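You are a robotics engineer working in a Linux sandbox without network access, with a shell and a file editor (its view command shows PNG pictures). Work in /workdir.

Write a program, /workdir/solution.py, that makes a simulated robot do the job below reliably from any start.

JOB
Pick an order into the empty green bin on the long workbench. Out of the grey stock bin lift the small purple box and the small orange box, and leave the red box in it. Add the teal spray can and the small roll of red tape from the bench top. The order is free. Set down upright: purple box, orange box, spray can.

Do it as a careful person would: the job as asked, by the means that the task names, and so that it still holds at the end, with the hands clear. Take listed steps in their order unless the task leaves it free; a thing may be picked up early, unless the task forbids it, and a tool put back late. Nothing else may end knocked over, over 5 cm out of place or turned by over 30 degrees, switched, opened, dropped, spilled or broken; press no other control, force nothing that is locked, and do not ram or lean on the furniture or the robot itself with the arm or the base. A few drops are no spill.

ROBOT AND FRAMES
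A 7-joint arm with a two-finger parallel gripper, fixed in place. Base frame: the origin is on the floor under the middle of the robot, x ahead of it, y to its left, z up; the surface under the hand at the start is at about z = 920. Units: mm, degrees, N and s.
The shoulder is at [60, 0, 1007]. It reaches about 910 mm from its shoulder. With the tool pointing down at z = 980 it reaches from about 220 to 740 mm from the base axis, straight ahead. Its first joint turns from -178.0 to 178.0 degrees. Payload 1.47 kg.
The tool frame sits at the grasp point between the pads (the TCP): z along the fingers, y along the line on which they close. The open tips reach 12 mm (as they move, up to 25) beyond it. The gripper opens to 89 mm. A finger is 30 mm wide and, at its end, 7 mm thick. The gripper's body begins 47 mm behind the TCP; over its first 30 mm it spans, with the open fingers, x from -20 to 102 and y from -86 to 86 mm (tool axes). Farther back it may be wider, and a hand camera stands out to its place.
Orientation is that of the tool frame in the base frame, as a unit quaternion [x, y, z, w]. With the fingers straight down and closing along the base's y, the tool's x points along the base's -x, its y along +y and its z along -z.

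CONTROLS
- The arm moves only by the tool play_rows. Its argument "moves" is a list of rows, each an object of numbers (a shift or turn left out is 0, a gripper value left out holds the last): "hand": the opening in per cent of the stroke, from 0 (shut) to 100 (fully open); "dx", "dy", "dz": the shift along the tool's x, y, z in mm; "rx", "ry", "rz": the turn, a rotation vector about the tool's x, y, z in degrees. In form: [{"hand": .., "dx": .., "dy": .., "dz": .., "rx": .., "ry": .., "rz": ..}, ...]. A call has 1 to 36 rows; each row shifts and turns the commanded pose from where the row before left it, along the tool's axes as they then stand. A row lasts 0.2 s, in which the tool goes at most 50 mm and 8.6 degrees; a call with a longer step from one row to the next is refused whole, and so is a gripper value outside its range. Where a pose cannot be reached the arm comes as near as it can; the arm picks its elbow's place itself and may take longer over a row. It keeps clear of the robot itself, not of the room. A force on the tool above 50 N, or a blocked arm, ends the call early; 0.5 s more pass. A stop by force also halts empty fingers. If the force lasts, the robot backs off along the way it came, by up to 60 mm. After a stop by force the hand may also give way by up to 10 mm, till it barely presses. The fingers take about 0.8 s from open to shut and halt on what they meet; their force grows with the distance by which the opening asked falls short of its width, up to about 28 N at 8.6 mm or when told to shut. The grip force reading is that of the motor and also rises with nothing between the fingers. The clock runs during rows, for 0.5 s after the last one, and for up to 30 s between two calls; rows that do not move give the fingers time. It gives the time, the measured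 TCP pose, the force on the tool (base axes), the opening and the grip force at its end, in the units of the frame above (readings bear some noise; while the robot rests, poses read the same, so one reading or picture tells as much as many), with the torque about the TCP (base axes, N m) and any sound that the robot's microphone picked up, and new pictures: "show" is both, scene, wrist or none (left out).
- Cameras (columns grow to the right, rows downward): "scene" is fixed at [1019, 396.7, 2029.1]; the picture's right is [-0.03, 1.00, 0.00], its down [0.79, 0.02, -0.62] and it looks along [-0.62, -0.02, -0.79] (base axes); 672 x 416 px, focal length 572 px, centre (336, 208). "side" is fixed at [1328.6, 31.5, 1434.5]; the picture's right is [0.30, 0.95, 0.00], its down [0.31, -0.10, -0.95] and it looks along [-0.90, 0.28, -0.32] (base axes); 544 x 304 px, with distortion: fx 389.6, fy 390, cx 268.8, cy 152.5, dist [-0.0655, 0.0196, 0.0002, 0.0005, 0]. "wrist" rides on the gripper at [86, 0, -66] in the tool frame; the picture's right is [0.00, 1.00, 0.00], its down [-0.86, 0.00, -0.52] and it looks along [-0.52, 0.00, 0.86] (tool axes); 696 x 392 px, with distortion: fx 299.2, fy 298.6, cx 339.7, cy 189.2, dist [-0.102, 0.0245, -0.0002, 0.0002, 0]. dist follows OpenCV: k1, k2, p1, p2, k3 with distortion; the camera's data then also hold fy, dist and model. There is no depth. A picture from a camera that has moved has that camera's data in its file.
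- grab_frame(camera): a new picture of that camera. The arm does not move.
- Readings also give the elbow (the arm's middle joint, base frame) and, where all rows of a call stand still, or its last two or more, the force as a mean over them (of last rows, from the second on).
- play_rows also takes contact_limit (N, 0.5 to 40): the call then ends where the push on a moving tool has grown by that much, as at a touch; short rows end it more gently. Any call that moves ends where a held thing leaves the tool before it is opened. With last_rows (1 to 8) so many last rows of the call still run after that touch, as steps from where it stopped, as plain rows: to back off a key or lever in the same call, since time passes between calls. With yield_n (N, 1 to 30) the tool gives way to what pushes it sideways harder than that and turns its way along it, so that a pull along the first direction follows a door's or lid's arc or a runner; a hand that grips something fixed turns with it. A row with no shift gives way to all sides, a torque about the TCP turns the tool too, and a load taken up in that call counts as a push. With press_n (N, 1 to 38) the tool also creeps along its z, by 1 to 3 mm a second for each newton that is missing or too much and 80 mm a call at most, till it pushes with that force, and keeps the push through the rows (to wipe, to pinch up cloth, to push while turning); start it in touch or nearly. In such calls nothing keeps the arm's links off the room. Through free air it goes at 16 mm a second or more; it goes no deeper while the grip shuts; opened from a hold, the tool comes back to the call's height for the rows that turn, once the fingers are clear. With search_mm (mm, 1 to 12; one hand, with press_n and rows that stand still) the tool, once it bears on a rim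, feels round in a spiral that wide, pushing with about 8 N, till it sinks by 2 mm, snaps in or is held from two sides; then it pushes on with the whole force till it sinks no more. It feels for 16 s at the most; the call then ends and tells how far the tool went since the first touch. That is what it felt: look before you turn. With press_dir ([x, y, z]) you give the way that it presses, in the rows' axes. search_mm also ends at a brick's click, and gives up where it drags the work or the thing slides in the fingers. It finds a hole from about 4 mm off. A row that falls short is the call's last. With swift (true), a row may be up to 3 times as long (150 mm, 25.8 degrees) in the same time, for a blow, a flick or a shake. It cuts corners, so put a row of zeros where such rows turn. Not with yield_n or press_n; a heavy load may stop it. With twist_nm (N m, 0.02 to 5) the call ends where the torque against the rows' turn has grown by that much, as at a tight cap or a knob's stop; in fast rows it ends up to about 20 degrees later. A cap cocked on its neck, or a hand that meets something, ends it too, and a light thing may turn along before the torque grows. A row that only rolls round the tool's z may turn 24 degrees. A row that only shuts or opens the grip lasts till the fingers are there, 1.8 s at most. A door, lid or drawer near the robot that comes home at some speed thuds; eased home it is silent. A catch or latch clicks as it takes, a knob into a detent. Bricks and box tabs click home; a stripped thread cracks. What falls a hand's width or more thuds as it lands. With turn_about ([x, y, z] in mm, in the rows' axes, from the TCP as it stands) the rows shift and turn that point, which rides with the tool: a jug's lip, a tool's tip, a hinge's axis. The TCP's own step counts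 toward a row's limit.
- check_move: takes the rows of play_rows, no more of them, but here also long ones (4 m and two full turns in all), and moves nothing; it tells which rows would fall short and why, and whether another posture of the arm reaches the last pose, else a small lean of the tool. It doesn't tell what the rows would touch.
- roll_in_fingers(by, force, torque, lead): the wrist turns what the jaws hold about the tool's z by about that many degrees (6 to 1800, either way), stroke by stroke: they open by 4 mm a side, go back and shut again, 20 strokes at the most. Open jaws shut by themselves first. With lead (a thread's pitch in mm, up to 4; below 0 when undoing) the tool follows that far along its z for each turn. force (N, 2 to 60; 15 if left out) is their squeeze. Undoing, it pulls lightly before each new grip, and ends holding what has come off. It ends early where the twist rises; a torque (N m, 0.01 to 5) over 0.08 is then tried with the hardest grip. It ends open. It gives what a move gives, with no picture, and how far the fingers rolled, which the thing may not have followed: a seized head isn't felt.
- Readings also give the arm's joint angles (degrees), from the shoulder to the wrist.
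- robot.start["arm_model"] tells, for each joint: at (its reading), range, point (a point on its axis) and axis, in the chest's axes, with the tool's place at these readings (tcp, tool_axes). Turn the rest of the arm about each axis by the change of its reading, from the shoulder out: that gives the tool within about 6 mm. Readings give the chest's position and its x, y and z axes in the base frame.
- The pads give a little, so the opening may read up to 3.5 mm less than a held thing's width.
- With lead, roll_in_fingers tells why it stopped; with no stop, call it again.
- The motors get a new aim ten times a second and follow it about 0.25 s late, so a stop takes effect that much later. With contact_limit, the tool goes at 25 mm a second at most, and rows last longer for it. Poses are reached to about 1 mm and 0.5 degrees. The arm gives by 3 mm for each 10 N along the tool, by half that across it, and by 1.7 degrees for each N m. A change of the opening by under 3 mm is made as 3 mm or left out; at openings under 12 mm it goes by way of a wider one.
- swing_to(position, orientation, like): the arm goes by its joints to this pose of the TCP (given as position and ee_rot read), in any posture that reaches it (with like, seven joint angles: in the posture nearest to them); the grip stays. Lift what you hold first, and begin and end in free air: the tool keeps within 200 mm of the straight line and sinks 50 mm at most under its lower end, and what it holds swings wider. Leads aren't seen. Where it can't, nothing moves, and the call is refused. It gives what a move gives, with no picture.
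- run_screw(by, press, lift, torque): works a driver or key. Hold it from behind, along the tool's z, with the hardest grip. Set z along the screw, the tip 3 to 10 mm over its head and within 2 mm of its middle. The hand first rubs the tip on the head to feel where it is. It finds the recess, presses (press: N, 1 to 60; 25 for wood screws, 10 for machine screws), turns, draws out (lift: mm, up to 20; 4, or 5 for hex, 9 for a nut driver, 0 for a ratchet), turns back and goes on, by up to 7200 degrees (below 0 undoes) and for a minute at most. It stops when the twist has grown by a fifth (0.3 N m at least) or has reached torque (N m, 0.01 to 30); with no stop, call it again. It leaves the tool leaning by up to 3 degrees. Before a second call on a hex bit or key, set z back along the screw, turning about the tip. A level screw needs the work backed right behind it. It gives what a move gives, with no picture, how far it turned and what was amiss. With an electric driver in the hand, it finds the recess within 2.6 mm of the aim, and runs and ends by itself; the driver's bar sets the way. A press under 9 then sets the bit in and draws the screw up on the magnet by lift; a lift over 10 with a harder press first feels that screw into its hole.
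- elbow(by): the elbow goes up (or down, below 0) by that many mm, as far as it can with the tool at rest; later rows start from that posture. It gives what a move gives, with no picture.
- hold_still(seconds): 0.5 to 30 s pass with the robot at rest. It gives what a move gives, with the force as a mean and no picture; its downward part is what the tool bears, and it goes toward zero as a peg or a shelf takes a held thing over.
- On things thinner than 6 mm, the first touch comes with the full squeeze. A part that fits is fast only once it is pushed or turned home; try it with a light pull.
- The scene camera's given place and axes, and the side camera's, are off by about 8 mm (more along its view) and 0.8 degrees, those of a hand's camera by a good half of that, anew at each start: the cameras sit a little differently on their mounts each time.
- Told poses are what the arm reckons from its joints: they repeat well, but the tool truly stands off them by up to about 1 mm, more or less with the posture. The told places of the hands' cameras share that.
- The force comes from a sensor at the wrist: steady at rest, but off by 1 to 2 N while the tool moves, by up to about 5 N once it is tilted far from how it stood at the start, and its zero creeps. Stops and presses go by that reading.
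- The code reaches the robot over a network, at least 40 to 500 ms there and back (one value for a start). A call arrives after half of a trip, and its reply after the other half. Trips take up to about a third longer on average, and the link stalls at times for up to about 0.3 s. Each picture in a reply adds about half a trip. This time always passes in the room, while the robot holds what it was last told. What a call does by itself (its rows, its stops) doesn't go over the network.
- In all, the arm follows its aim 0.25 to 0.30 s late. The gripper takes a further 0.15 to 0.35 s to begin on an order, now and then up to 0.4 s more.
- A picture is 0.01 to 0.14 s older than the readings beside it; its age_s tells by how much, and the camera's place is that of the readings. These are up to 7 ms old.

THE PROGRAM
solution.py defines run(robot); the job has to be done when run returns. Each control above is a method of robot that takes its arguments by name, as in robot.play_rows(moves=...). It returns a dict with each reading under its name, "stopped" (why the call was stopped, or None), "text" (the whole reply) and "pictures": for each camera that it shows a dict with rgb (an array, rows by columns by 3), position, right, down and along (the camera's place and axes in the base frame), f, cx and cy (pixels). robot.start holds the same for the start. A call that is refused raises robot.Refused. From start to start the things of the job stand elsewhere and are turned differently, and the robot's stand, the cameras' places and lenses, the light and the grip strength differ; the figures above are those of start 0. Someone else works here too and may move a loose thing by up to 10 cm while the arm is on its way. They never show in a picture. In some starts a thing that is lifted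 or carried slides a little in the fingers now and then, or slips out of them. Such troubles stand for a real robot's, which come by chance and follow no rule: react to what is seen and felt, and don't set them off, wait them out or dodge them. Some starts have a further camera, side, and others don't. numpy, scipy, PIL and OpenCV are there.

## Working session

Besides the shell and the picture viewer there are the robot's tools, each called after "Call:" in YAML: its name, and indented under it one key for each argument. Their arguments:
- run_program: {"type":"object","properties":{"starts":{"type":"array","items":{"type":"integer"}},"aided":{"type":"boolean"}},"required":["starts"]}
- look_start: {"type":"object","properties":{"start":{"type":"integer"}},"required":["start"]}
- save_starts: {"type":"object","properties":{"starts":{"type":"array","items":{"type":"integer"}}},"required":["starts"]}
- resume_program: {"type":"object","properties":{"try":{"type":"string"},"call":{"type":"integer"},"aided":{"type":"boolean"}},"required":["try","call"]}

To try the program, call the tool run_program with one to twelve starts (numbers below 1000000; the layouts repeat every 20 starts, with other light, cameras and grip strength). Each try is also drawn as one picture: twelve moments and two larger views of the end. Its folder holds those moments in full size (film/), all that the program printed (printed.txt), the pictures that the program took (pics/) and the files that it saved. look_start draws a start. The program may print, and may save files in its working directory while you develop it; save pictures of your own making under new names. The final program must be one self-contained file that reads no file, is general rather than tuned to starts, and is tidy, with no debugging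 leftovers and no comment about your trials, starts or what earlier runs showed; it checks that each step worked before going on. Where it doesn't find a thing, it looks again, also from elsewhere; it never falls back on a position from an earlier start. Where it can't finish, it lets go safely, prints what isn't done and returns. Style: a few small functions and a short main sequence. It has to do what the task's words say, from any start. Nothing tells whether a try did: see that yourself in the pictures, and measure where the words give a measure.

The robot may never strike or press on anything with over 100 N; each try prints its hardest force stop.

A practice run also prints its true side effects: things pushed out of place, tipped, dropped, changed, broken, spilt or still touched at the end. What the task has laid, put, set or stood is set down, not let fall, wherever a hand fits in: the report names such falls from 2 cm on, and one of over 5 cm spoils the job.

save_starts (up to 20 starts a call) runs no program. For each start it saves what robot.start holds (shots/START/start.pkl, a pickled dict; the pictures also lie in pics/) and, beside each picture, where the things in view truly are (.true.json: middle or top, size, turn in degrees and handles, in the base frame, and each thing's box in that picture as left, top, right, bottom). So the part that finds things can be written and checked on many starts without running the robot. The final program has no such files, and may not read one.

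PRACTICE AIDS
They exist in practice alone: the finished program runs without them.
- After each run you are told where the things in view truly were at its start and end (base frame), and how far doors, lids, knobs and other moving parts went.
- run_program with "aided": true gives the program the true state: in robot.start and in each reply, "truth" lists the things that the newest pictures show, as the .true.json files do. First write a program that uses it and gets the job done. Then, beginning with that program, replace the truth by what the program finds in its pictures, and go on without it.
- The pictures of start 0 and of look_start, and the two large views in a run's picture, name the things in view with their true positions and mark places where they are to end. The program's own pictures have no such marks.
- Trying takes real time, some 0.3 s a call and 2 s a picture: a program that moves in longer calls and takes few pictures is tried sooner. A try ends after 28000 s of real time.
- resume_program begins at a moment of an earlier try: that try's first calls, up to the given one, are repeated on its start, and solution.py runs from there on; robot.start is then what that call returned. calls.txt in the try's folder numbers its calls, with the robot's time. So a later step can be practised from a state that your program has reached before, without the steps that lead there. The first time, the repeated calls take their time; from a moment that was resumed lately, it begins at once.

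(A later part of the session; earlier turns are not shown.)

```bash
cd /workdir && ls && cat mk.sh && wc -l p_*.py && cat p_head.py
```

```text
aided1.py
clouds.pkl
col.py
d_collect.py
d_collect2.py
d_exp.py
d_faces.py
d_spy.py
ed.py
feats.pkl
hand.pkl
hv.py
lay.py
lib.py
mk.sh
mounts.pkl
mounts2.pkl
old_head.py
old_vision.py
ov.py
p_head.py
p_job.py
p_plan.py
p_reach.py
p_vision.py
pics
ref.pkl
runs
sheet.py
shots
show.py
slides.py
solution.py
start0
t1.py
t10.py
t11.py
t12.py
t13.pkl
t13.py
t14.py
t15.py
t16.py
t17.py
t18.py
t19.py
t2.py
t20.py
t21.py
t22.py
t23.py
t24.py
t25.py
t26.py
t27.py
t28.py
t29.py
t3.py
t30.py
t31.py
t32.py
t33.py
t4.py
t5.py
t6.py
t7.py
t8.py
t9.py
v
cat p_head.py p_vision.py p_reach.py p_plan.py p_job.py $1 $2 > solution.py; python -m pyflakes solution.py 2>/dev/null | head; python -c "import solution"
  198 p_head.py
  325 p_job.py
  236 p_plan.py
   77 p_reach.py
  218 p_vision.py
 1054 total
"""Picks an order (two boxes, a spray can, a roll of tape) into the green bin.

Things are found by fitting their outlines to colour masks, other clutter by stereo
from the wrist camera. A tool pose is (x, y, z, heading, tilt): heading is the direction
of the hand's camera side, and tilt swings the fingers from straight down toward it.
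Units are mm and degrees.
"""
import heapq
import itertools
from contextlib import suppress
from copy import copy
from dataclasses import dataclass, replace
from functools import cache

import cv2
import numpy as np
from scipy import ndimage, optimize
from scipy.spatial import ConvexHull, cKDTree
from scipy.spatial.transform import Rotation

BENCH, FLOOR, RIM = 920.0, 923.0, 1040.0  # heights of the bench top, a bin's floor and its rim
WALL = 6.0                                # thickness of a bin's wall
SHOULDER = np.array([60.0, 0.0, 1007.0])
FOLD, REACH = 230.0, 644.0                # least and greatest distance from the shoulder to the wrist
OPENING = 89.0
CAMERA, CAMERA_LEAN = [86, 0, -66], 31    # the hand's camera in the tool frame
EYE = 1390.0                              # height from which the bench is looked over
HOVER = 160.0                             # height over its place from which a load is lowered
SWEEP = np.array([0, 20, 45, 75, 110, 150])  # heights at which a way down or up is checked
TILTS = np.arange(-60, 81, 5)
PRESS_WIDTH = 12.0                        # opening with which the fingertips press on a thing
CELL, CORNER, CELLS = 8, np.array([-600, -904, BENCH]), np.array([220, 250, 64])  # the grid that maps clutter
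MAST, MAST_HEAD = [-88, 168], [-75, 190, 1535]
UP = np.array([0.0, 0.0, 1.0])
ORDER = ("tape", "purple box", "orange box", "spray can")
SLOTS = {"tape": (27, 0), "box": (35, 70), "can": (-48, 0)}  # best places, across and along the green bin
RANDOM = np.random.default_rng(0)


# length, width, height and corner radius
SIZES = {"bin": (206, 306, 120, 15), "box": (90, 60, 85, 0), "can": (66, 66, 200, 33), "tape": (60, 60, 19, 30)}
# Shape, colour, the heights and insets of the rings that it is drawn from, and from the bottom up
# which bands between them have that colour (X: all round, w: wide sides, e: ends, .: nowhere).
KINDS = {"green bin": ("bin", "green", (-60, 60), (4, 0), "XXX"),
         "grey bin": ("bin", "grey", (-60, 60), (4, 0), "XXX"),
         "red box": ("box", "red", (-42.5, -10, 32.5, 42.5), 0, "X.wXX"),
         "purple box": ("box", "purple", (-42.5, -5, 32.5, 42.5), 0, "Xw.eX"),
         "orange box": ("box", "orange", (-42.5, -10, 32.5, 42.5), 0, "X.wXX"),
         "spray can": ("can", "teal", (-100, -88, -35, 54, 99), (0, 1.5, 1.5, 2.5, 4.5), "..X.XX"),
         "tape": ("tape", "red", (-9.5, -9.5, 9.5, 9.5), (11, 0, 0, 11), ".XXX.")}
# middle hue, half of the hue range and least saturation
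COLOURS = {"green": (120, 30, 0.35), "teal": (173, 19, 0.33), "purple": (265, 28, 0.25),
           "orange": (20, 8, 0.56), "red": (-2, 14, 0.5)}


# ---------------------------------------------------------------- geometry

def wrap(angle):
    return (np.asarray(angle) + 180) % 360 - 180


def unit(v):
    return v / np.maximum(np.linalg.norm(v, axis=-1, keepdims=True), 1e-9)


def level(angle):
    """The level unit vector in this direction."""
    a = np.radians(angle)
    return np.stack([np.cos(a), np.sin(a), 0 * a], -1)


def direction(v):
    return np.degrees(np.arctan2(v[..., 1], v[..., 0]))


def bearing(point):
    return direction(point[..., :3] - SHOULDER)


def radius(point):
    return np.linalg.norm(point[..., :2] - SHOULDER[:2], axis=-1)


def turn(vector):
    return Rotation.from_rotvec(vector, degrees=True).as_matrix()


def outside(a, b):
    """The distance from a corner, given the distances from its two sides."""
    return np.hypot(np.maximum(a, 0), np.maximum(b, 0)) + np.minimum(np.maximum(a, b), 0)


def grid(*values):
    return np.stack(np.meshgrid(*values, indexing="ij"), -1).reshape(-1, len(values)).astype(float)


def axes(pose):
    """The tool's x, y and z as columns."""
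    ahead, tilt = level(pose[..., 3]), np.radians(pose[..., 4:5])
    x = ahead * np.cos(tilt) + UP * np.sin(tilt)
    z = ahead * np.sin(tilt) - UP * np.cos(tilt)
    return np.stack([x, np.cross(z, x), z], -1)


def rests(name):
    """The ways a thing can rest: upright, on its end, on its side and upside down."""
    return turn([[0, 0, 0], [0, 90, 0], [90, 0, 0], [180, 0, 0]])[:{"bin": 1, "box": 4}.get(KINDS[name][0], 2)]


@cache
def rings(name):
    """A thing's surface about its middle, as rings of points from the bottom up."""
    shape, _, heights, insets, _ = KINDS[name]
    length, width, _, corner = SIZES[shape]
    count = {"box": 4, "bin": 12}.get(shape, 24)
    outward = level((np.arange(count) + 0.5) * 360 / count)
    ring = np.sign(outward) * [length / 2 - corner, width / 2 - corner, 0] + corner * outward
    stack = np.array([ring + UP * z - outward * inset for z, inset in np.broadcast(heights, insets)])
    return np.r_[stack[:1] * UP, stack, stack[-1:] * UP]


@cache
def borders(name):
    """Points where a thing's colour may end in a picture.

    Each has its place, its piece of the border, its face's normal, and the normal of the
    face beyond the border if that has the colour too.
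    """
    here, beside = rings(name), np.roll(rings(name), -1, axis=1)
    corners = np.stack([here[:-1], beside[:-1], beside[1:], here[1:]], 2)
    normals = unit(np.cross(corners[:, :, 2] - corners[:, :, 0], corners[:, :, 3] - corners[:, :, 1]))
    paint = np.array(list(KINDS[name][4]))[:, None]
    normals *= ((paint == "X") | (paint == np.where(abs(normals[..., 1]) > 0.9, "w", "e")))[..., None]
    samples = []
    for (band, side), (k, (up, on)) in itertools.product(np.argwhere(normals.any(-1)),
                                                         enumerate(((-1, 0), (0, 1), (1, 0), (0, -1)))):
        start, end = corners[band, side, [k, (k + 1) % 4]]
        count = int(np.ceil(np.linalg.norm(end - start) / (22 if "bin" in name else 12)))
        beyond = normals[(band + up) % len(normals), (side + on) % normals.shape[1]]
        if beyond @ normals[band, side] < 0.9999:
            samples += [(start + (end - start) * (i + 0.5) / count, (end - start) / count, normals[band, side], beyond)
                        for i in range(count)]
    return np.array(samples).transpose(1, 0, 2)


@dataclass
class Thing:
    name: str
    centre: np.ndarray
    axes: np.ndarray
    score: float = 0.0

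    @property
    def shape(self):
        return KINDS[self.name][0]

    @property
    def half(self):
        return np.array(SIZES[self.shape][:3]) / 2

    @property
    def height(self):
        return 2 * abs(self.axes[2]) @ self.half

    def local(self, points):
        return (points - self.centre) @ self.axes

    def in_hand(self, pose):
        """The thing in the frame of the tool at this pose."""
        return replace(self, centre=(self.centre - pose[:3]) @ axes(pose), axes=axes(pose).T @ self.axes)

    def carried(self, pose):
        """The thing, given in the tool frame, with the tool at this pose."""
        return replace(self, centre=pose[:3] + axes(pose) @ self.centre, axes=axes(pose) @ self.axes)

    def squared(self, k):
        """The thing, turned so that the nearest of its axes lies along axis k of the frame."""
        own = self.axes[:, np.argmax(abs(self.axes[k]))]
        return replace(self, axes=Rotation.align_vectors(np.eye(3)[k] * own[k], own)[0].as_matrix() @ self.axes)

    def balls(self):
        """Small balls that line it from within."""
        points = self.centre + grid(*(np.linspace(-h, h, int(h / 7) + 2) for h in self.half)) @ self.axes.T
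        depth = -self.distance(points)
        return np.c_[points, depth][(depth > -0.1) & (depth < 10)]

    def holds(self, points):
        """Whether the points lie within it, or just over or under it."""
        return (abs(self.local(points)) < self.half + 20 * UP).all(-1)

    def distance(self, points):
        """How far the points are from it, or from its walls if it is a bin."""
        corner = SIZES[self.shape][3]
        x, y, z = np.moveaxis(abs(self.local(points)) - self.half + [corner, corner, 0], -1, 0)
        side = outside(x, y) - corner
        return outside(abs(side + WALL / 2) - WALL / 2 if self.shape == "bin" else side, z)
```

```bash
cd /workdir && cat p_vision.py
```

```text
# ---------------------------------------------------------------- seeing

class View:
    """A picture with its camera. mount is the camera's shift and turn from its told place."""

    def __init__(self, picture, mount=np.zeros(6), bins=()):
        self.picture, self.rgb, self.bins, self.masks = picture, picture["rgb"], bins, {}
        told = np.array([picture["right"], picture["down"], picture["along"]]).T
        self.position = picture["position"] + told @ mount[:3]
        self.axes = Rotation.from_matrix(told).as_matrix() @ turn(mount[3:])
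        self.lens = np.array([[picture["f"], 0, picture["cx"]],
                              [0, picture.get("fy", picture["f"]), picture["cy"]], [0, 0, 1]])
        self.distortion = np.array(picture.get("dist", np.zeros(5)), float)

    def pixels(self, points):
        local = (points - self.position) @ self.axes
        flat = local[..., :2] / np.maximum(local[..., 2:], 1)
        r2 = np.minimum((flat ** 2).sum(-1, keepdims=True), 9)
        bent = flat * (1 + self.distortion[0] * r2 + self.distortion[1] * r2 ** 2)
        return bent * self.lens.diagonal()[:2] + self.lens[:2, 2] - 0.5

    def rays(self, pixels):
        flat = cv2.undistortPoints(np.reshape(pixels, (-1, 1, 2)) + 0.5, self.lens, self.distortion)[:, 0]
        return unit(np.c_[flat, np.ones(len(flat))] @ self.axes.T)

    def on_plane(self, pixels, height):
        rays = self.rays(pixels)
        return self.position + rays * (height - self.position[2]) / np.minimum(rays[:, 2:], -0.01)

    def hides(self, points, name):
        """Whether the wall of a bin stands before these points of a thing."""
        sight = self.position - points
        exits = points + sight * np.clip((RIM - points[..., 2:]) / np.maximum(sight[..., 2:], 1), 0, 1)
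        return np.any([box.holds(points) != box.holds(exits) for box in self.bins if box.name != name], 0)

    def mask(self, colour):
        """How far each pixel has this colour, from 0 to 1."""
        if colour not in self.masks:
            self.masks[colour] = colour_mask(self.rgb, colour)
        return self.masks[colour]

    def sample(self, colour, points):
        """The colour's mask where these points show; NaN outside the picture."""
        return ndimage.map_coordinates(self.mask(colour), self.pixels(points).T[::-1], order=1, cval=np.nan)


def colour_mask(rgb, colour):
    image = cv2.GaussianBlur(rgb.astype(np.float32) / 255, (0, 0), 0.8)
    hue, saturation, value = cv2.split(cv2.cvtColor(image, cv2.COLOR_RGB2HSV))
    if colour == "grey":
        warmth = (image[..., 0] - image[..., 2]) / (value + 0.03)
        return np.clip((0.26 - warmth) / 0.16, 0, 1) * np.clip((0.4 - saturation) / 0.1, 0, 1)
    middle, spread, least = COLOURS[colour]
    gate = np.clip((spread - abs(wrap(hue - middle))) / 4 + 0.5, 0, 1) * np.clip((saturation - least) / 0.1 + 0.5, 0, 1)
    chroma = gate * saturation * value
    return gate * chroma / np.maximum(cv2.dilate(chroma, np.ones((5, 5))), 0.04)


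def outline_score(views, name, centres, turns, band):
    """For each pose of a thing, the share of its borders with its colour inside and not outside."""
    points, piece, face, beyond = borders(name)
    colour, found, expected = KINDS[name][1], 0, 0
    for view in views:
        eyes = np.einsum("nij,ni->nj", turns, view.position - centres)
        grazing = 0.2 * np.linalg.norm(eyes, axis=1, keepdims=True)
        facing = [eyes @ normals.T - (points * normals).sum(1) > grazing for normals in (face, beyond)]
        pose, k = np.nonzero(facing[0] & ~facing[1])
        sight = points[k] - eyes[pose]
        distance = np.linalg.norm(sight, axis=1, keepdims=True)
        outward = np.cross(sight / distance, piece[k])
        place = centres[pose] + np.einsum("nij,nj->ni", turns[pose], points[k])
        step = np.einsum("nij,nj->ni", turns[pose], unit(outward)) * np.maximum(band, 2 * distance / view.lens[0, 0])
        contrast = view.sample(colour, place - step) - view.sample(colour, place + step)
        shown, weight = ~(np.isnan(contrast) | view.hides(place, name)), np.linalg.norm(outward, axis=1)
        found += np.bincount(pose, weight * np.where(shown, contrast, 0), len(centres))
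        expected += np.bincount(pose, weight * np.where(shown, 1, 0.3), len(centres)) + 20
    return found / expected


def fit(views, guess, spread, frame=np.eye(3), others=None):
    """The best pose near the guess, or near the others; spread gives shifts and turns along frame's axes."""
    centres, turns = others or (guess.centre[None], guess.axes[None])
    spread = np.array(spread, float)
    while spread.max() > 0.2:
        parents, steps = RANDOM.integers(len(centres), size=120), RANDOM.normal(size=(120, 6)) * spread
        centres = np.r_[centres, centres[parents] + steps[:, :3] @ frame.T]
        turns = np.r_[turns, turn(steps[:, 3:] @ frame.T) @ turns[parents]]
        scores = outline_score(views, guess.name, centres, turns, np.clip(spread[:3].max() * 0.7, 1, guess.half[1] / 4))
        best = np.argsort(-scores)[:8]
        centres, turns, spread = centres[best], turns[best], spread * 0.7
    return Thing(guess.name, centres[0], turns[0], scores.max())


def blobs(view, name):
    """The middles of the largest patches of a thing's colour."""
    _, _, stats, middles = cv2.connectedComponentsWithStats((view.mask(KINDS[name][1]) > 0.5).astype(np.uint8))
    return [middles[k] for k in np.argsort(-stats[1:, 4])[:5] + 1 if stats[k, 4] > 40]


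def match(view, name, pixel, rest):
    """The best pose in which a thing, resting like this, covers this pixel."""
    guess = Thing(name, np.zeros(3), rest)
    turns = turn(UP * RANDOM.uniform(0, 360, (1200, 1))) @ rest
    inside = np.einsum("nij,nj->ni", turns, RANDOM.uniform(-1, 1, (1200, 3)) * np.minimum(guess.half, 85))
    centres = view.on_plane(pixel, BENCH + abs(rest[2]) @ guess.half + inside[:, 2:]) - inside
    return fit([view], guess, [12, 12, 0, 0, 0, 8], others=(centres, turns))


def find(views, name, ways):
    """The best match for a thing anywhere in the first view, in any of these ways to rest; upright if in doubt."""
    pixels = [views[0].lens[:2, 2]] * 2 if name == "grey bin" else blobs(views[0], name)
    found = [match(views[0], name, pixel, rest) for pixel in pixels for rest in ways]
    found = [fit(views, thing, [4, 4, 0, 0, 0, 2]) for thing in found if thing.score > 0.15]
    return max(found, key=lambda thing: thing.score + 0.05 * thing.axes[2, 2], default=None)


def loosened(views, thing, spread, frame):
    """The thing fitted with more freedom, if that fits much better."""
    free = fit(views, thing, spread, frame)
    return free if free.score > thing.score + 0.12 else thing


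def recognise(views, name):
    """The thing if the views clearly show it, resting in any way or leaning."""
    thing = find(views, name, rests(name))
    if thing and thing.shape != "bin":
        ray = unit(thing.centre - views[0].position)
        thing = loosened(views, thing, [20, 4, 4, 6, 6, 6], Rotation.align_vectors(ray, [1, 0, 0])[0].as_matrix())
    return thing if thing and thing.score > 0.45 else None


def track(view, thing):
    """The thing as this view shows it, near where it was or moved by a little; None if it is not clear."""
    seen = fit([view], thing, [4, 4, 0, 0, 0, 2])
    if seen.score < 0.4:
        moved = find([view], thing.name, [thing.axes])
        if moved and moved.score > 0.5 and np.linalg.norm(moved.centre - thing.centre) < 130:
            return moved
    return seen if seen.score > 0.3 else None


def calibrate(pictures):
    """The wrist camera's mount that makes the rays to matched features meet."""
    sift, views = cv2.SIFT_create(1500, contrastThreshold=0.015), [View(p) for p in pictures]
    features = [sift.detectAndCompute(cv2.cvtColor(v.rgb, cv2.COLOR_RGB2GRAY), None) for v in views]
    pairs = []
    for i, j in itertools.combinations(range(len(views)), 2):
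        if min(len(features[i][0]), len(features[j][0])) < 2:
            continue
        good = [a for a, b in cv2.BFMatcher().knnMatch(features[i][1], features[j][1], k=2)
                if a.distance < 0.75 * b.distance
                and np.hypot(*np.subtract(features[i][0][a.queryIdx].pt, features[j][0][a.trainIdx].pt)) > 5]
        if good:
            pairs.append((i, j, np.array([features[i][0][m.queryIdx].pt for m in good]),
                          np.array([features[j][0][m.trainIdx].pt for m in good])))

    def misses(mount):
        """By how much each pair of rays misses each other, and the bench top."""
        moved, result = [View(p, mount) for p in pictures], [np.zeros((0, 2))]
        for i, j, here, there in pairs:
            a, b, apart = moved[i].rays(here), moved[j].rays(there), moved[j].position - moved[i].position
            across = np.cross(a, b)
            along = (np.cross(apart, b) * across).sum(1) / np.maximum((across ** 2).sum(1), 1e-6)
            result.append(np.c_[unit(across) @ apart, (moved[i].position[2] + along * a[:, 2] - BENCH) / 2])
        return np.vstack(result)

    mount, doubt = np.zeros(6), np.array([3, 3, 5, 0.4, 0.4, 0.4])
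    for limit in (20, 8, 4, 2.5):
        near = np.cumprod(abs(misses(mount)) < limit, axis=1) > 0
        mount = optimize.least_squares(lambda m: np.r_[misses(m)[near] / 2, m / doubt], mount,
                                       loss="soft_l1", f_scale=limit / 8).x
    return mount


def smooth_costs(costs):
    """Semi-global matching: sums the cheapest paths along rows and columns."""
    total = np.zeros_like(costs)
    for axis, step in itertools.product((0, 1), (1, -1)):
        lines, sums = costs.swapaxes(0, axis)[::step], total.swapaxes(0, axis)[::step]
        path = np.zeros_like(lines[0])
        for line, line_sum in zip(lines, sums):
            near = cv2.erode(path, np.ones((1, 3)))
            path = line + np.minimum(np.minimum(path, near + 2), 25)
            path -= path.min(1, keepdims=True)
            line_sum += path
    return total


def stereo_points(views):
    """Surface points seen in the first of five views; the others lie opposite in pairs around it."""
    def texture(view):
        image = cv2.GaussianBlur(cv2.undistort(view.rgb, view.lens, view.distortion).astype(np.float32), (0, 0), 0.8)
        image = 40 * np.log(image + 25)
        grey = image.mean(2)
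        return np.dstack([cv2.Sobel(grey, -1, 1, 0) / 2, cv2.Sobel(grey, -1, 0, 1) / 2, 0.4 * image[..., ::2]])

    middle, textures = views[0], [texture(v) for v in views]
    size, to_rays = middle.rgb.shape[1::-1], middle.axes @ np.linalg.inv(middle.lens)
    nearness = np.linspace(1 / 1100, 1 / 150, 96)
    costs = np.empty((*size[::-1], len(nearness)), np.float32)
    for k, inverse in enumerate(nearness):
        errors = []
        for view, image in zip(views[1:], textures[1:]):
            warp = view.lens @ view.axes.T @ (to_rays + np.outer(middle.position - view.position, [0, 0, inverse]))
            image = cv2.warpPerspective(image, warp, size, flags=cv2.INTER_LINEAR | cv2.WARP_INVERSE_MAP)
            errors.append(cv2.blur(np.minimum(cv2.transform(abs(image - textures[0]), np.ones((1, 4))), 16), (3, 3)))
        costs[..., k] = np.minimum(*errors[:2]) + np.minimum(*errors[2:])
    levels = cv2.medianBlur(smooth_costs(costs).argmin(2).astype(np.uint8), 5).astype(np.int16) + 1
    cv2.filterSpeckles(levels, 0, 250, 1)
    steady = ndimage.maximum_filter(levels, 5) - ndimage.minimum_filter(levels, 5) <= 2
    costs, off = cv2.blur(costs, (7, 7)), abs(np.arange(len(nearness), dtype=np.int16) + 1 - levels[..., None])
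    clear = costs.min(2, where=off > 2, initial=99) > 1.35 * costs.min(2, where=off == 0, initial=99)
    rows, columns = np.nonzero((levels > 1) & (levels < len(nearness)) & steady & clear)
    inverse = cv2.blur(nearness[np.maximum(levels - 1, 0)], (5, 5))[rows, columns, None]
    points = middle.position + np.c_[columns, rows, np.ones(len(rows))] @ to_rays.T / inverse
    cells, counts = np.unique(np.round(points / 8) * 8, axis=0, return_counts=True)
    return cells[(counts >= 3) & (radius(cells) > 230)]
```

```bash
cd /workdir && cat p_reach.py p_plan.py
```

```text
# ---------------------------------------------------------------- the hand and the arm

@cache
def hand_balls(width):
    """Balls (x, y, z and radius in the tool frame) that fill the hand at this opening."""
    pad, tip = width / 2, np.interp(width, [30, 61, 76, 89], [24.5, 20.5, 17, 12])
    knuckle = [0, np.interp(width, [0, 30, 61, 89], [45, 58, 71, 80]),
               np.interp(width, [0, 30, 61, 89], [-42, -47, -57, -70]), 8]
    side = np.vstack([grid([-11.5, 0, 11.5], [pad + 3.5], tip - np.arange(3.5, 42, 11), [3.5]),
                      grid([0], [pad + 8], tip - np.arange(14, 42, 8), [5]), grid([-7, 7], [pad + 10], [tip - 45], [8]),
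                      np.linspace([0, pad + 14, tip - 50, 8], knuckle, 4), np.linspace(knuckle, [0, 45, -85, 8], 3),
                      grid([-10, 5, 20], [10, 41], [-59], [12]), grid([-12, 14], [10, 32], [-85, -112, -140], [21]),
                      grid([-48], [8], [-86, -116], [10]), grid([86, 97], [4], [-71, -87], [11])])
    return np.vstack([side, side * [1, -1, 1, 1], grid([0], [0], [-165, -190, -215, -247], [42]),
                      np.linspace([40, 0, -118, 8], [78, 0, -94, 8], 3)])


def wrist(poses):
    """Where the forearm ends."""
    fingers, out = axes(poses)[..., 2], level(bearing(poses)) + 0.36 * UP
    return poses[..., :3] - 247 * fingers - 76 * unit(out - fingers * (out * fingers).sum(-1, keepdims=True))


def stretch(poses):
    return np.linalg.norm(wrist(poses) - SHOULDER, axis=-1)


def forearm(poses):
    """Points from the wrist to the elbow."""
    end, distance = wrist(poses), stretch(poses)[..., None]
    along = (end - SHOULDER) / distance
    cosine = np.clip((298 ** 2 + distance ** 2 - 351 ** 2) / (2 * 298 * distance), -1, 1)
    elbow = SHOULDER + 298 * (cosine * along + np.sqrt(1 - cosine ** 2) * unit(UP - along * along[..., 2:]))
    return np.linspace(end, elbow, 6, axis=-2)


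def within_reach(poses):
    """The poses, drawn in toward the robot as far as they have to be."""
    poses = np.array(poses, float)
    for _ in range(8):
        poses[..., :3] -= level(bearing(poses)) * np.maximum(stretch(poses) - REACH, 0)[..., None]
    return poses


def apart(a, b):
    """How far two poses differ, in mm or in degrees."""
    return max(np.linalg.norm(a[:3] - b[:3]), *abs(wrap(a[3:] - b[3:])))


def raised(poses, by):
    return within_reach(poses + np.multiply.outer(by, [0, 0, 1, 0, 0]))


def climb(pose, start, end, step=20):
    """Poses from one height over a pose to another."""
    return raised(pose, np.linspace(start, end, int(abs(end - start) / step) + 2)[1:])


def between(start, goal):
    """Poses from start to goal, going round the robot and easing in and out."""
    ends = np.array([start, goal])
    polar = np.c_[bearing(ends), radius(ends), ends[:, 2], wrap(ends[:, 3] - bearing(ends)), ends[:, 4]]
    swing, out, up, roll, tilt = change = polar[1] - polar[0]
    length = np.linalg.norm([np.radians(swing) * radius(ends).max(), out, up])
    count = int(max(length / 35, np.hypot(abs(swing) + abs(roll), tilt) / 7)) + 1
    around, out, up, roll, tilt = (polar[0] + np.outer(np.r_[np.arange(count) + 0.5, count] / count, change)).T
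    return within_reach(np.c_[SHOULDER[:2] + level(around)[:, :2] * out[:, None], up, around + roll, tilt])


def viewpoint(spot, twist=0, farthest=540):
    """A pose high over the bench from which the hand's camera looks at this spot."""
    heading, back = bearing(spot) + twist, radius(spot) - np.clip(radius(spot), 340, farthest)
    eye = np.r_[spot[:2] - back * level(heading)[:2], EYE]
    pose = np.r_[eye, heading, CAMERA_LEAN + np.degrees(np.arctan2(back, EYE - spot[2]))]
    return within_reach(pose - np.r_[axes(pose) @ CAMERA, 0, 0])


# ---------------------------------------------------------------- planning

def ranked(poses, costs, risk):
    """Yields costs and poses, the cheapest first and each orientation once; risks are added as needed."""
    roll, queue, given = abs(wrap(poses[:, 3] - bearing(poses))), [], set()
    slack = np.minimum(REACH - stretch(poses), (stretch(poses) - FOLD) / 2)
    sideways = abs(np.sin(np.radians(roll)) * np.sin(np.radians(poses[:, 4])))
    costs = costs + roll / 60 + 8 * sideways ** 2 + np.maximum(25 - slack, 0) / 10
    waiting = [k for k in np.argsort(-costs) if roll[k] < 165 and slack[k] > 0 and sideways[k] < 0.6]
    while waiting or queue:
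        if queue and not (waiting and costs[waiting[-1]] < queue[0][0]):
            cost, k = heapq.heappop(queue)
            if tuple(poses[k, 3:]) not in given:
                given.add(tuple(poses[k, 3:]))
                yield cost, poses[k]
        else:
            batch, waiting[-40:] = waiting[-40:], []
            for cost, k in zip(costs[batch] + risk(poses[batch]), batch):
                if cost < np.inf:
                    heapq.heappush(queue, (cost, k))


def grip_width(load):
    """How wide a thing, given in the tool frame, is between the pads."""
    return 2 * load.half[np.argmax(abs(load.axes[1]))]


def open_width(load):
    return min(grip_width(load) + 14, OPENING)


def turns_needed(shape, up):
    """How many quarter turns in the hand set a thing upright; up is given in its own axes."""
    if shape == "tape" or up[2] > 0.98:
        return 0
    return 2 if up[2] < -0.7 or shape == "box" and abs(up[1]) > 0.7 else 1


def holds(thing):
    """Yields, for each pair of sides by which a thing can be gripped, tool poses and their costs."""
    flat = thing.squared(2)
    up, deepest = thing.axes @ flat.axes[2], min(flat.height - 23, 35)
    sides = thing.axes.T[(abs(thing.axes[2]) < 0.35) & (2 * thing.half < OPENING)]
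    options = [(direction(side) + np.array([90, -90]), np.linspace(-0.8, 0.8, 9) * thing.half.max()) for side in sides]
    if thing.shape != "box" and abs(thing.axes[2, 2]) > 0.99:
        options = [(bearing(thing.centre) + np.arange(0, 360, 6), [0, -6, -12])]
    for headings, shifts in options:
        shift, depth, heading, tilt = grid(shifts, np.arange(deepest, min(deepest - 7, -2), -3), headings, TILTS).T
        points = thing.centre + np.cross(level(heading + 90), up) * shift[:, None] + np.outer(flat.height / 2 - depth, up)
        lying = thing.shape == "can" and abs(thing.axes[2, 2]) < 0.7
        off_best = abs(thing.local(points)[:, 2] - 50) / 3 if lying else abs(shift)
        yield np.c_[points, heading, tilt], (deepest - depth) / 2 + abs(tilt) / 7 + off_best / 2


def clutter_field(points):
    """Distances to the clutter on the grid. It is taken as solid under these points and across small holes."""
    tops, cells = np.zeros(CELLS[:2], np.uint8), np.clip(np.round((points - CORNER) / CELL), 0, CELLS - 2).astype(int)
    np.maximum.at(tops, tuple(cells[:, :2].T), cells[:, 2].astype(np.uint8))
    tops = cv2.morphologyEx(tops, cv2.MORPH_CLOSE, cv2.getStructuringElement(cv2.MORPH_ELLIPSE, (7, 7)))
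    tops = cv2.medianBlur(tops, 3)
    free = np.arange(CELLS[2]) > np.where(tops, tops, -1.0)[..., None]
    free[0, 0] = False
    return CELL * ndimage.distance_transform_edt(free)


class Bench:
    """What is known of the bench: the things of the job, points on its top, and points on all other clutter."""

    def __init__(self):
        self.things, self.top, self.clutter = {}, np.zeros((0, 2)), np.zeros((0, 3))
        self.field = clutter_field(self.clutter)

    def update(self, things, points=np.zeros((0, 3))):
        self.things.update({thing.name: self.settled(thing) for thing in things})
        self.top = np.r_[self.top, points[abs(points[:, 2] - BENCH) < 12, :2]]
        points = np.r_[self.clutter, points[points[:, 2] > BENCH + 35]]
        for thing in self.things.values():
            points = points[(thing.distance(points) > 20) & ~thing.holds(points)]
        if not np.array_equal(points, self.clutter):
            self.clutter, self.field = points, clutter_field(points)

    def bins(self):
        return [thing for thing in self.things.values() if thing.shape == "bin"]

    def in_bin(self, points):
        return np.any([box.holds(points) for box in self.bins()], 0)

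    def settled(self, thing):
        """The thing resting flat on the bench top or in a bin, if it nearly does."""
        if thing.shape in ("can", "tape"):
            axis = thing.axes[:, 2]
            thing = replace(thing, axes=axes(np.r_[0, 0, 0, direction(axis), np.degrees(np.arccos(-axis[2].clip(-1, 1)))]))
        flat = thing.squared(2)
        rise = (FLOOR if self.in_bin(thing.centre) else BENCH) + flat.height / 2 - thing.centre[2]
        nearly = thing.shape != "bin" and abs(thing.axes[2]).max() > 0.985 and abs(rise) < 12
        return replace(flat, centre=thing.centre + rise * UP) if nearly else thing

    def contents(self):
        """The things of the order that are in the green bin."""
        return [thing for thing in self.things.values()
                if thing.name in ORDER and self.things["green bin"].holds(thing.centre)]

    def room(self, points, skip=None, radii=0):
        """How far balls are from everything but the thing to skip. Clutter points scatter, so they give a little."""
        cells = np.moveaxis((points - CORNER) / CELL, -1, 0)
        clutter = ndimage.map_coordinates(self.field, cells, order=1, mode="nearest") - radii
        known = [thing.distance(points) - radii for thing in self.things.values() if thing.name != skip]
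        return np.min([clutter + 0.5 * np.clip(3 - clutter, 0, 99), *known], 0)

    def lining(self, thing):
        """A thing's balls, drawn back from whatever it now touches."""
        balls = thing.balls()
        resting = np.minimum(self.room(balls[:, :3], thing.name), balls[:, 2] - BENCH)
        return np.c_[balls[:, :3], np.minimum(balls[:, 3], resting - 10)]

    def gaps(self, poses, balls, skip=None):
        """The least room at each pose round the forearm and the balls, which ride with the tool."""
        points = np.hstack([poses[:, None, :3] + balls[..., :3] @ axes(poses).swapaxes(1, 2), forearm(poses)])
        radii = np.c_[np.broadcast_to(balls[..., 3], (len(poses), balls.shape[-2])), np.full((len(poses), 6), 52)]
        mast = np.minimum(np.linalg.norm(points[..., :2] - MAST, axis=-1) - 30,
                          np.linalg.norm(points - MAST_HEAD, axis=-1) - 110)
        return np.min([self.room(points, skip, radii), 4 * (points[..., 2] - radii - BENCH),
                       np.interp(mast - radii, [-100, 60], [0, 50])], axis=(0, 2))

    def risk(self, poses, *sweeps):
        """The cost of passing close by things. A sweep is balls, their heights over the poses and a thing to skip."""
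        gaps = np.full(len(poses), 12.0)
        for balls, heights, skip in sweeps:
            for height in heights:
                left = gaps > 0
                mine = balls[left] if balls.ndim > 2 else balls
                gaps[left] = np.minimum(gaps[left], self.gaps(raised(poses[left], height), mine, skip))
        return np.where(gaps > 0, (12 - gaps) ** 2 / 15 + 12 / np.maximum(gaps, 0.1) - 1, np.inf)

    def routes(self, start, goal, hover, load):
        """Yields ways to a height over the goal, the best first, as three legs: up, across and down."""
        balls = np.vstack([hand_balls(grip_width(load)), load.balls()]) if load else hand_balls(OPENING)
        lowest, ways = min(start[2], goal[2] + hover), []
        for height in np.arange(lowest - 50 * (lowest > 1200), max(lowest, 1400) + 1, 25):
            across = between(raised(start, height - start[2]), raised(goal, height - goal[2]))
            gap = self.gaps(across, balls, load and load.name).min()
            detour = abs(height - start[2]) + abs(height - goal[2] - hover)
            if gap > 0:
                ways.append((detour / 40 - height / 1000 + max(45 - gap, 0) ** 2 / 15, height, across))
        for _, height, across in sorted(ways)[:4]:
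            yield climb(start, 0, height - start[2]), across, climb(goal, height - goal[2], hover)

    def grasps(self, thing):
        """Yields ways to take hold of a thing, with their costs."""
        lining = self.lining(thing)

        def risk(poses):
            load, balls = thing.in_hand(poses[0]), np.tile(lining, (len(poses), 1, 1))
            balls[..., :3] = (balls[..., :3] - poses[:, None, :3]) @ axes(poses)
            return self.risk(poses, (hand_balls(open_width(load)), SWEEP, None),
                             (hand_balls(grip_width(load)), [0], thing.name), (balls, SWEEP[1:], thing.name))

        return heapq.merge(*(ranked(poses, costs, risk) for poses, costs in holds(thing)), key=lambda pair: pair[0])

    def open_spots(self, thing, worst):
        """Yields shifts along the surface that take a thing to where a grasp costs less than worst."""
        lining, long = self.lining(thing), thing.axes[:, 2] * [1, 1, 0]
        ways = np.array([long, -long]) if thing.shape == "can" else level(np.arange(0, 360, 10))
        shifts = np.multiply.outer(np.arange(10, 331, 10), ways)
        clear = self.room(lining[:, :3] + shifts[:, :, None], thing.name, lining[:, 3]).min(2) > 2
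        shifts = shifts[np.cumprod(clear, axis=0) > 0]
        ends = (thing.centre + shifts) * [1, 1, 0] + BENCH * UP
        plain = [pose for poses, costs in holds(thing) for pose in poses[costs < costs.min() + 0.1]]
        gaps = [self.gaps(pose + np.c_[shifts, 0 * shifts[:, :2]], hand_balls(OPENING), thing.name) for pose in plain]
        costs = self.crowding(ends, thing.name) + np.linalg.norm(shifts, axis=1) / 100 - np.minimum(np.max(gaps, 0), 15)
        safe = self.is_bare(ends, 40) | self.in_bin(ends)
        for shift in shifts[safe][np.argsort(costs[safe])[:24:3]]:
            moved = replace(thing, centre=thing.centre + shift)
            trial = copy(self)
            trial.things = {**self.things, thing.name: moved}
            if next(trial.grasps(moved), [np.inf])[0] < worst:
                yield shift

    def presses(self, thing, shift):
        """Yields poses at which the fingertips press on top of a thing and can take it along by this shift."""
        long = np.argmax(thing.half * (abs(thing.axes[2]) < 0.5))
        along, heading, tilt = grid(np.linspace(-1, 1, 9), np.arange(0, 360, 10), np.arange(10, 61, 5)).T
        points = thing.centre + np.outer(along, thing.axes[:, long]) * (thing.half[long] - 12) + UP * thing.height / 2
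        poses, balls = np.c_[points, heading, tilt], hand_balls(PRESS_WIDTH)
        poses[:, :3] -= axes(poses) @ [-15, 0, 24.5]
        costs = tilt / 10 + abs(along) * (4 if thing.shape == "can" else 20)
        return ranked(poses, costs, lambda some: np.max(
            [self.risk(some + np.r_[shift * k / 8, 0, 0], (balls, [0] if k % 8 else SWEEP, thing.name)) for k in range(9)], 0))

    def is_bare(self, spots, size):
        """Whether bare bench top was seen near the spots, and at least this far all round them."""
        edges = ConvexHull(self.top).equations
        within = (spots[:, :2] @ edges[:, :2].T + edges[:, 2] < -size).all(1)
        return within & (cKDTree(self.top).query(spots[:, :2], 10)[0][:, -1] < 60)

    def crowding(self, spots, skip):
        """The cost of spots on the bench top as places at which to take hold of a thing."""
        return 10 - np.minimum(self.room(spots + 70 * UP, skip), 150) / 15 + abs(radius(spots) - 450) / 50

    def bin_spots(self, load):
        """Spots on the green bin's floor, their costs, and the headings from which to choose."""
        box, flat = self.things["green bin"], grid(np.arange(-60, 61, 4), np.arange(-112, 113, 7))
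        side = sum(box.local(thing.centre)[0] for thing in self.contents() if thing.name != load.name)
        across = flat[:, 0] * np.sign(side) if side else abs(flat[:, 0])
        costs = np.linalg.norm(np.c_[across, abs(flat[:, 1])] - SLOTS[load.shape], axis=1) / 8
        spots = box.centre * [1, 1, 0] + flat @ box.axes[:, :2].T + UP * FLOOR
        return spots, costs, direction(box.axes[:, 0]) + np.arange(0, 360, 90 if load.shape == "box" else 15)

    def bare_spots(self, load):
        """The same for free spots on the bench top, where a thing can be put down to be taken anew."""
        spots = grid(np.arange(-520, 641, 30), np.arange(-580, 581, 30), [BENCH])
        spots = spots[self.is_bare(spots, 70) & (abs(radius(spots) - 460) < 160)]
        return spots, self.crowding(spots, load.name), np.arange(0, 360, 15)

    def places(self, load, start, worst=np.inf):
        """Yields tool poses at which to set a load down, with their costs: in the bin, or on the way there."""
        sweeps = ((hand_balls(open_width(load)), SWEEP, load.name), (hand_balls(grip_width(load)), [0], load.name),
                  (load.balls(), SWEEP + 4, load.name))
        options = []
        for own_up, parked in itertools.product(np.r_[np.eye(3), -np.eye(3)], (False, True)):
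            up, turns = load.axes @ own_up, turns_needed(load.shape, own_up)
            tilt, price = np.degrees(np.arctan2(up[0], -up[2])), 25 * (turns + parked)
            if abs(up[1]) < 0.5 and -65 < tilt < 95 and (parked or not turns) and price < worst:
                spots, costs, headings = self.bare_spots(load) if parked else self.bin_spots(load)
                free = np.flatnonzero(self.room(spots + 12 * UP, load.name) > 30)
                k, heading = grid(free, headings).T
                poses = np.c_[spots[k.astype(int)] + UP * (abs(own_up) @ load.half), heading, np.full(len(k), tilt)]
                poses[:, :3] -= axes(poses) @ load.centre
                roll = abs(wrap(heading - bearing(poses)) - wrap(start[3] - bearing(start)))
                way = np.linalg.norm(poses[:, :2] - start[:2], axis=1) / 200 + roll * (1 + (tilt / 11) ** 2) / 200
                options.append(np.c_[poses, price + costs[k.astype(int)] + way])
        options = np.vstack([np.zeros((0, 6)), *options])
        options = options[options[:, 5] < worst]
        return ranked(options[:, :5], options[:, 5], lambda poses: self.risk(poses, *sweeps))
```

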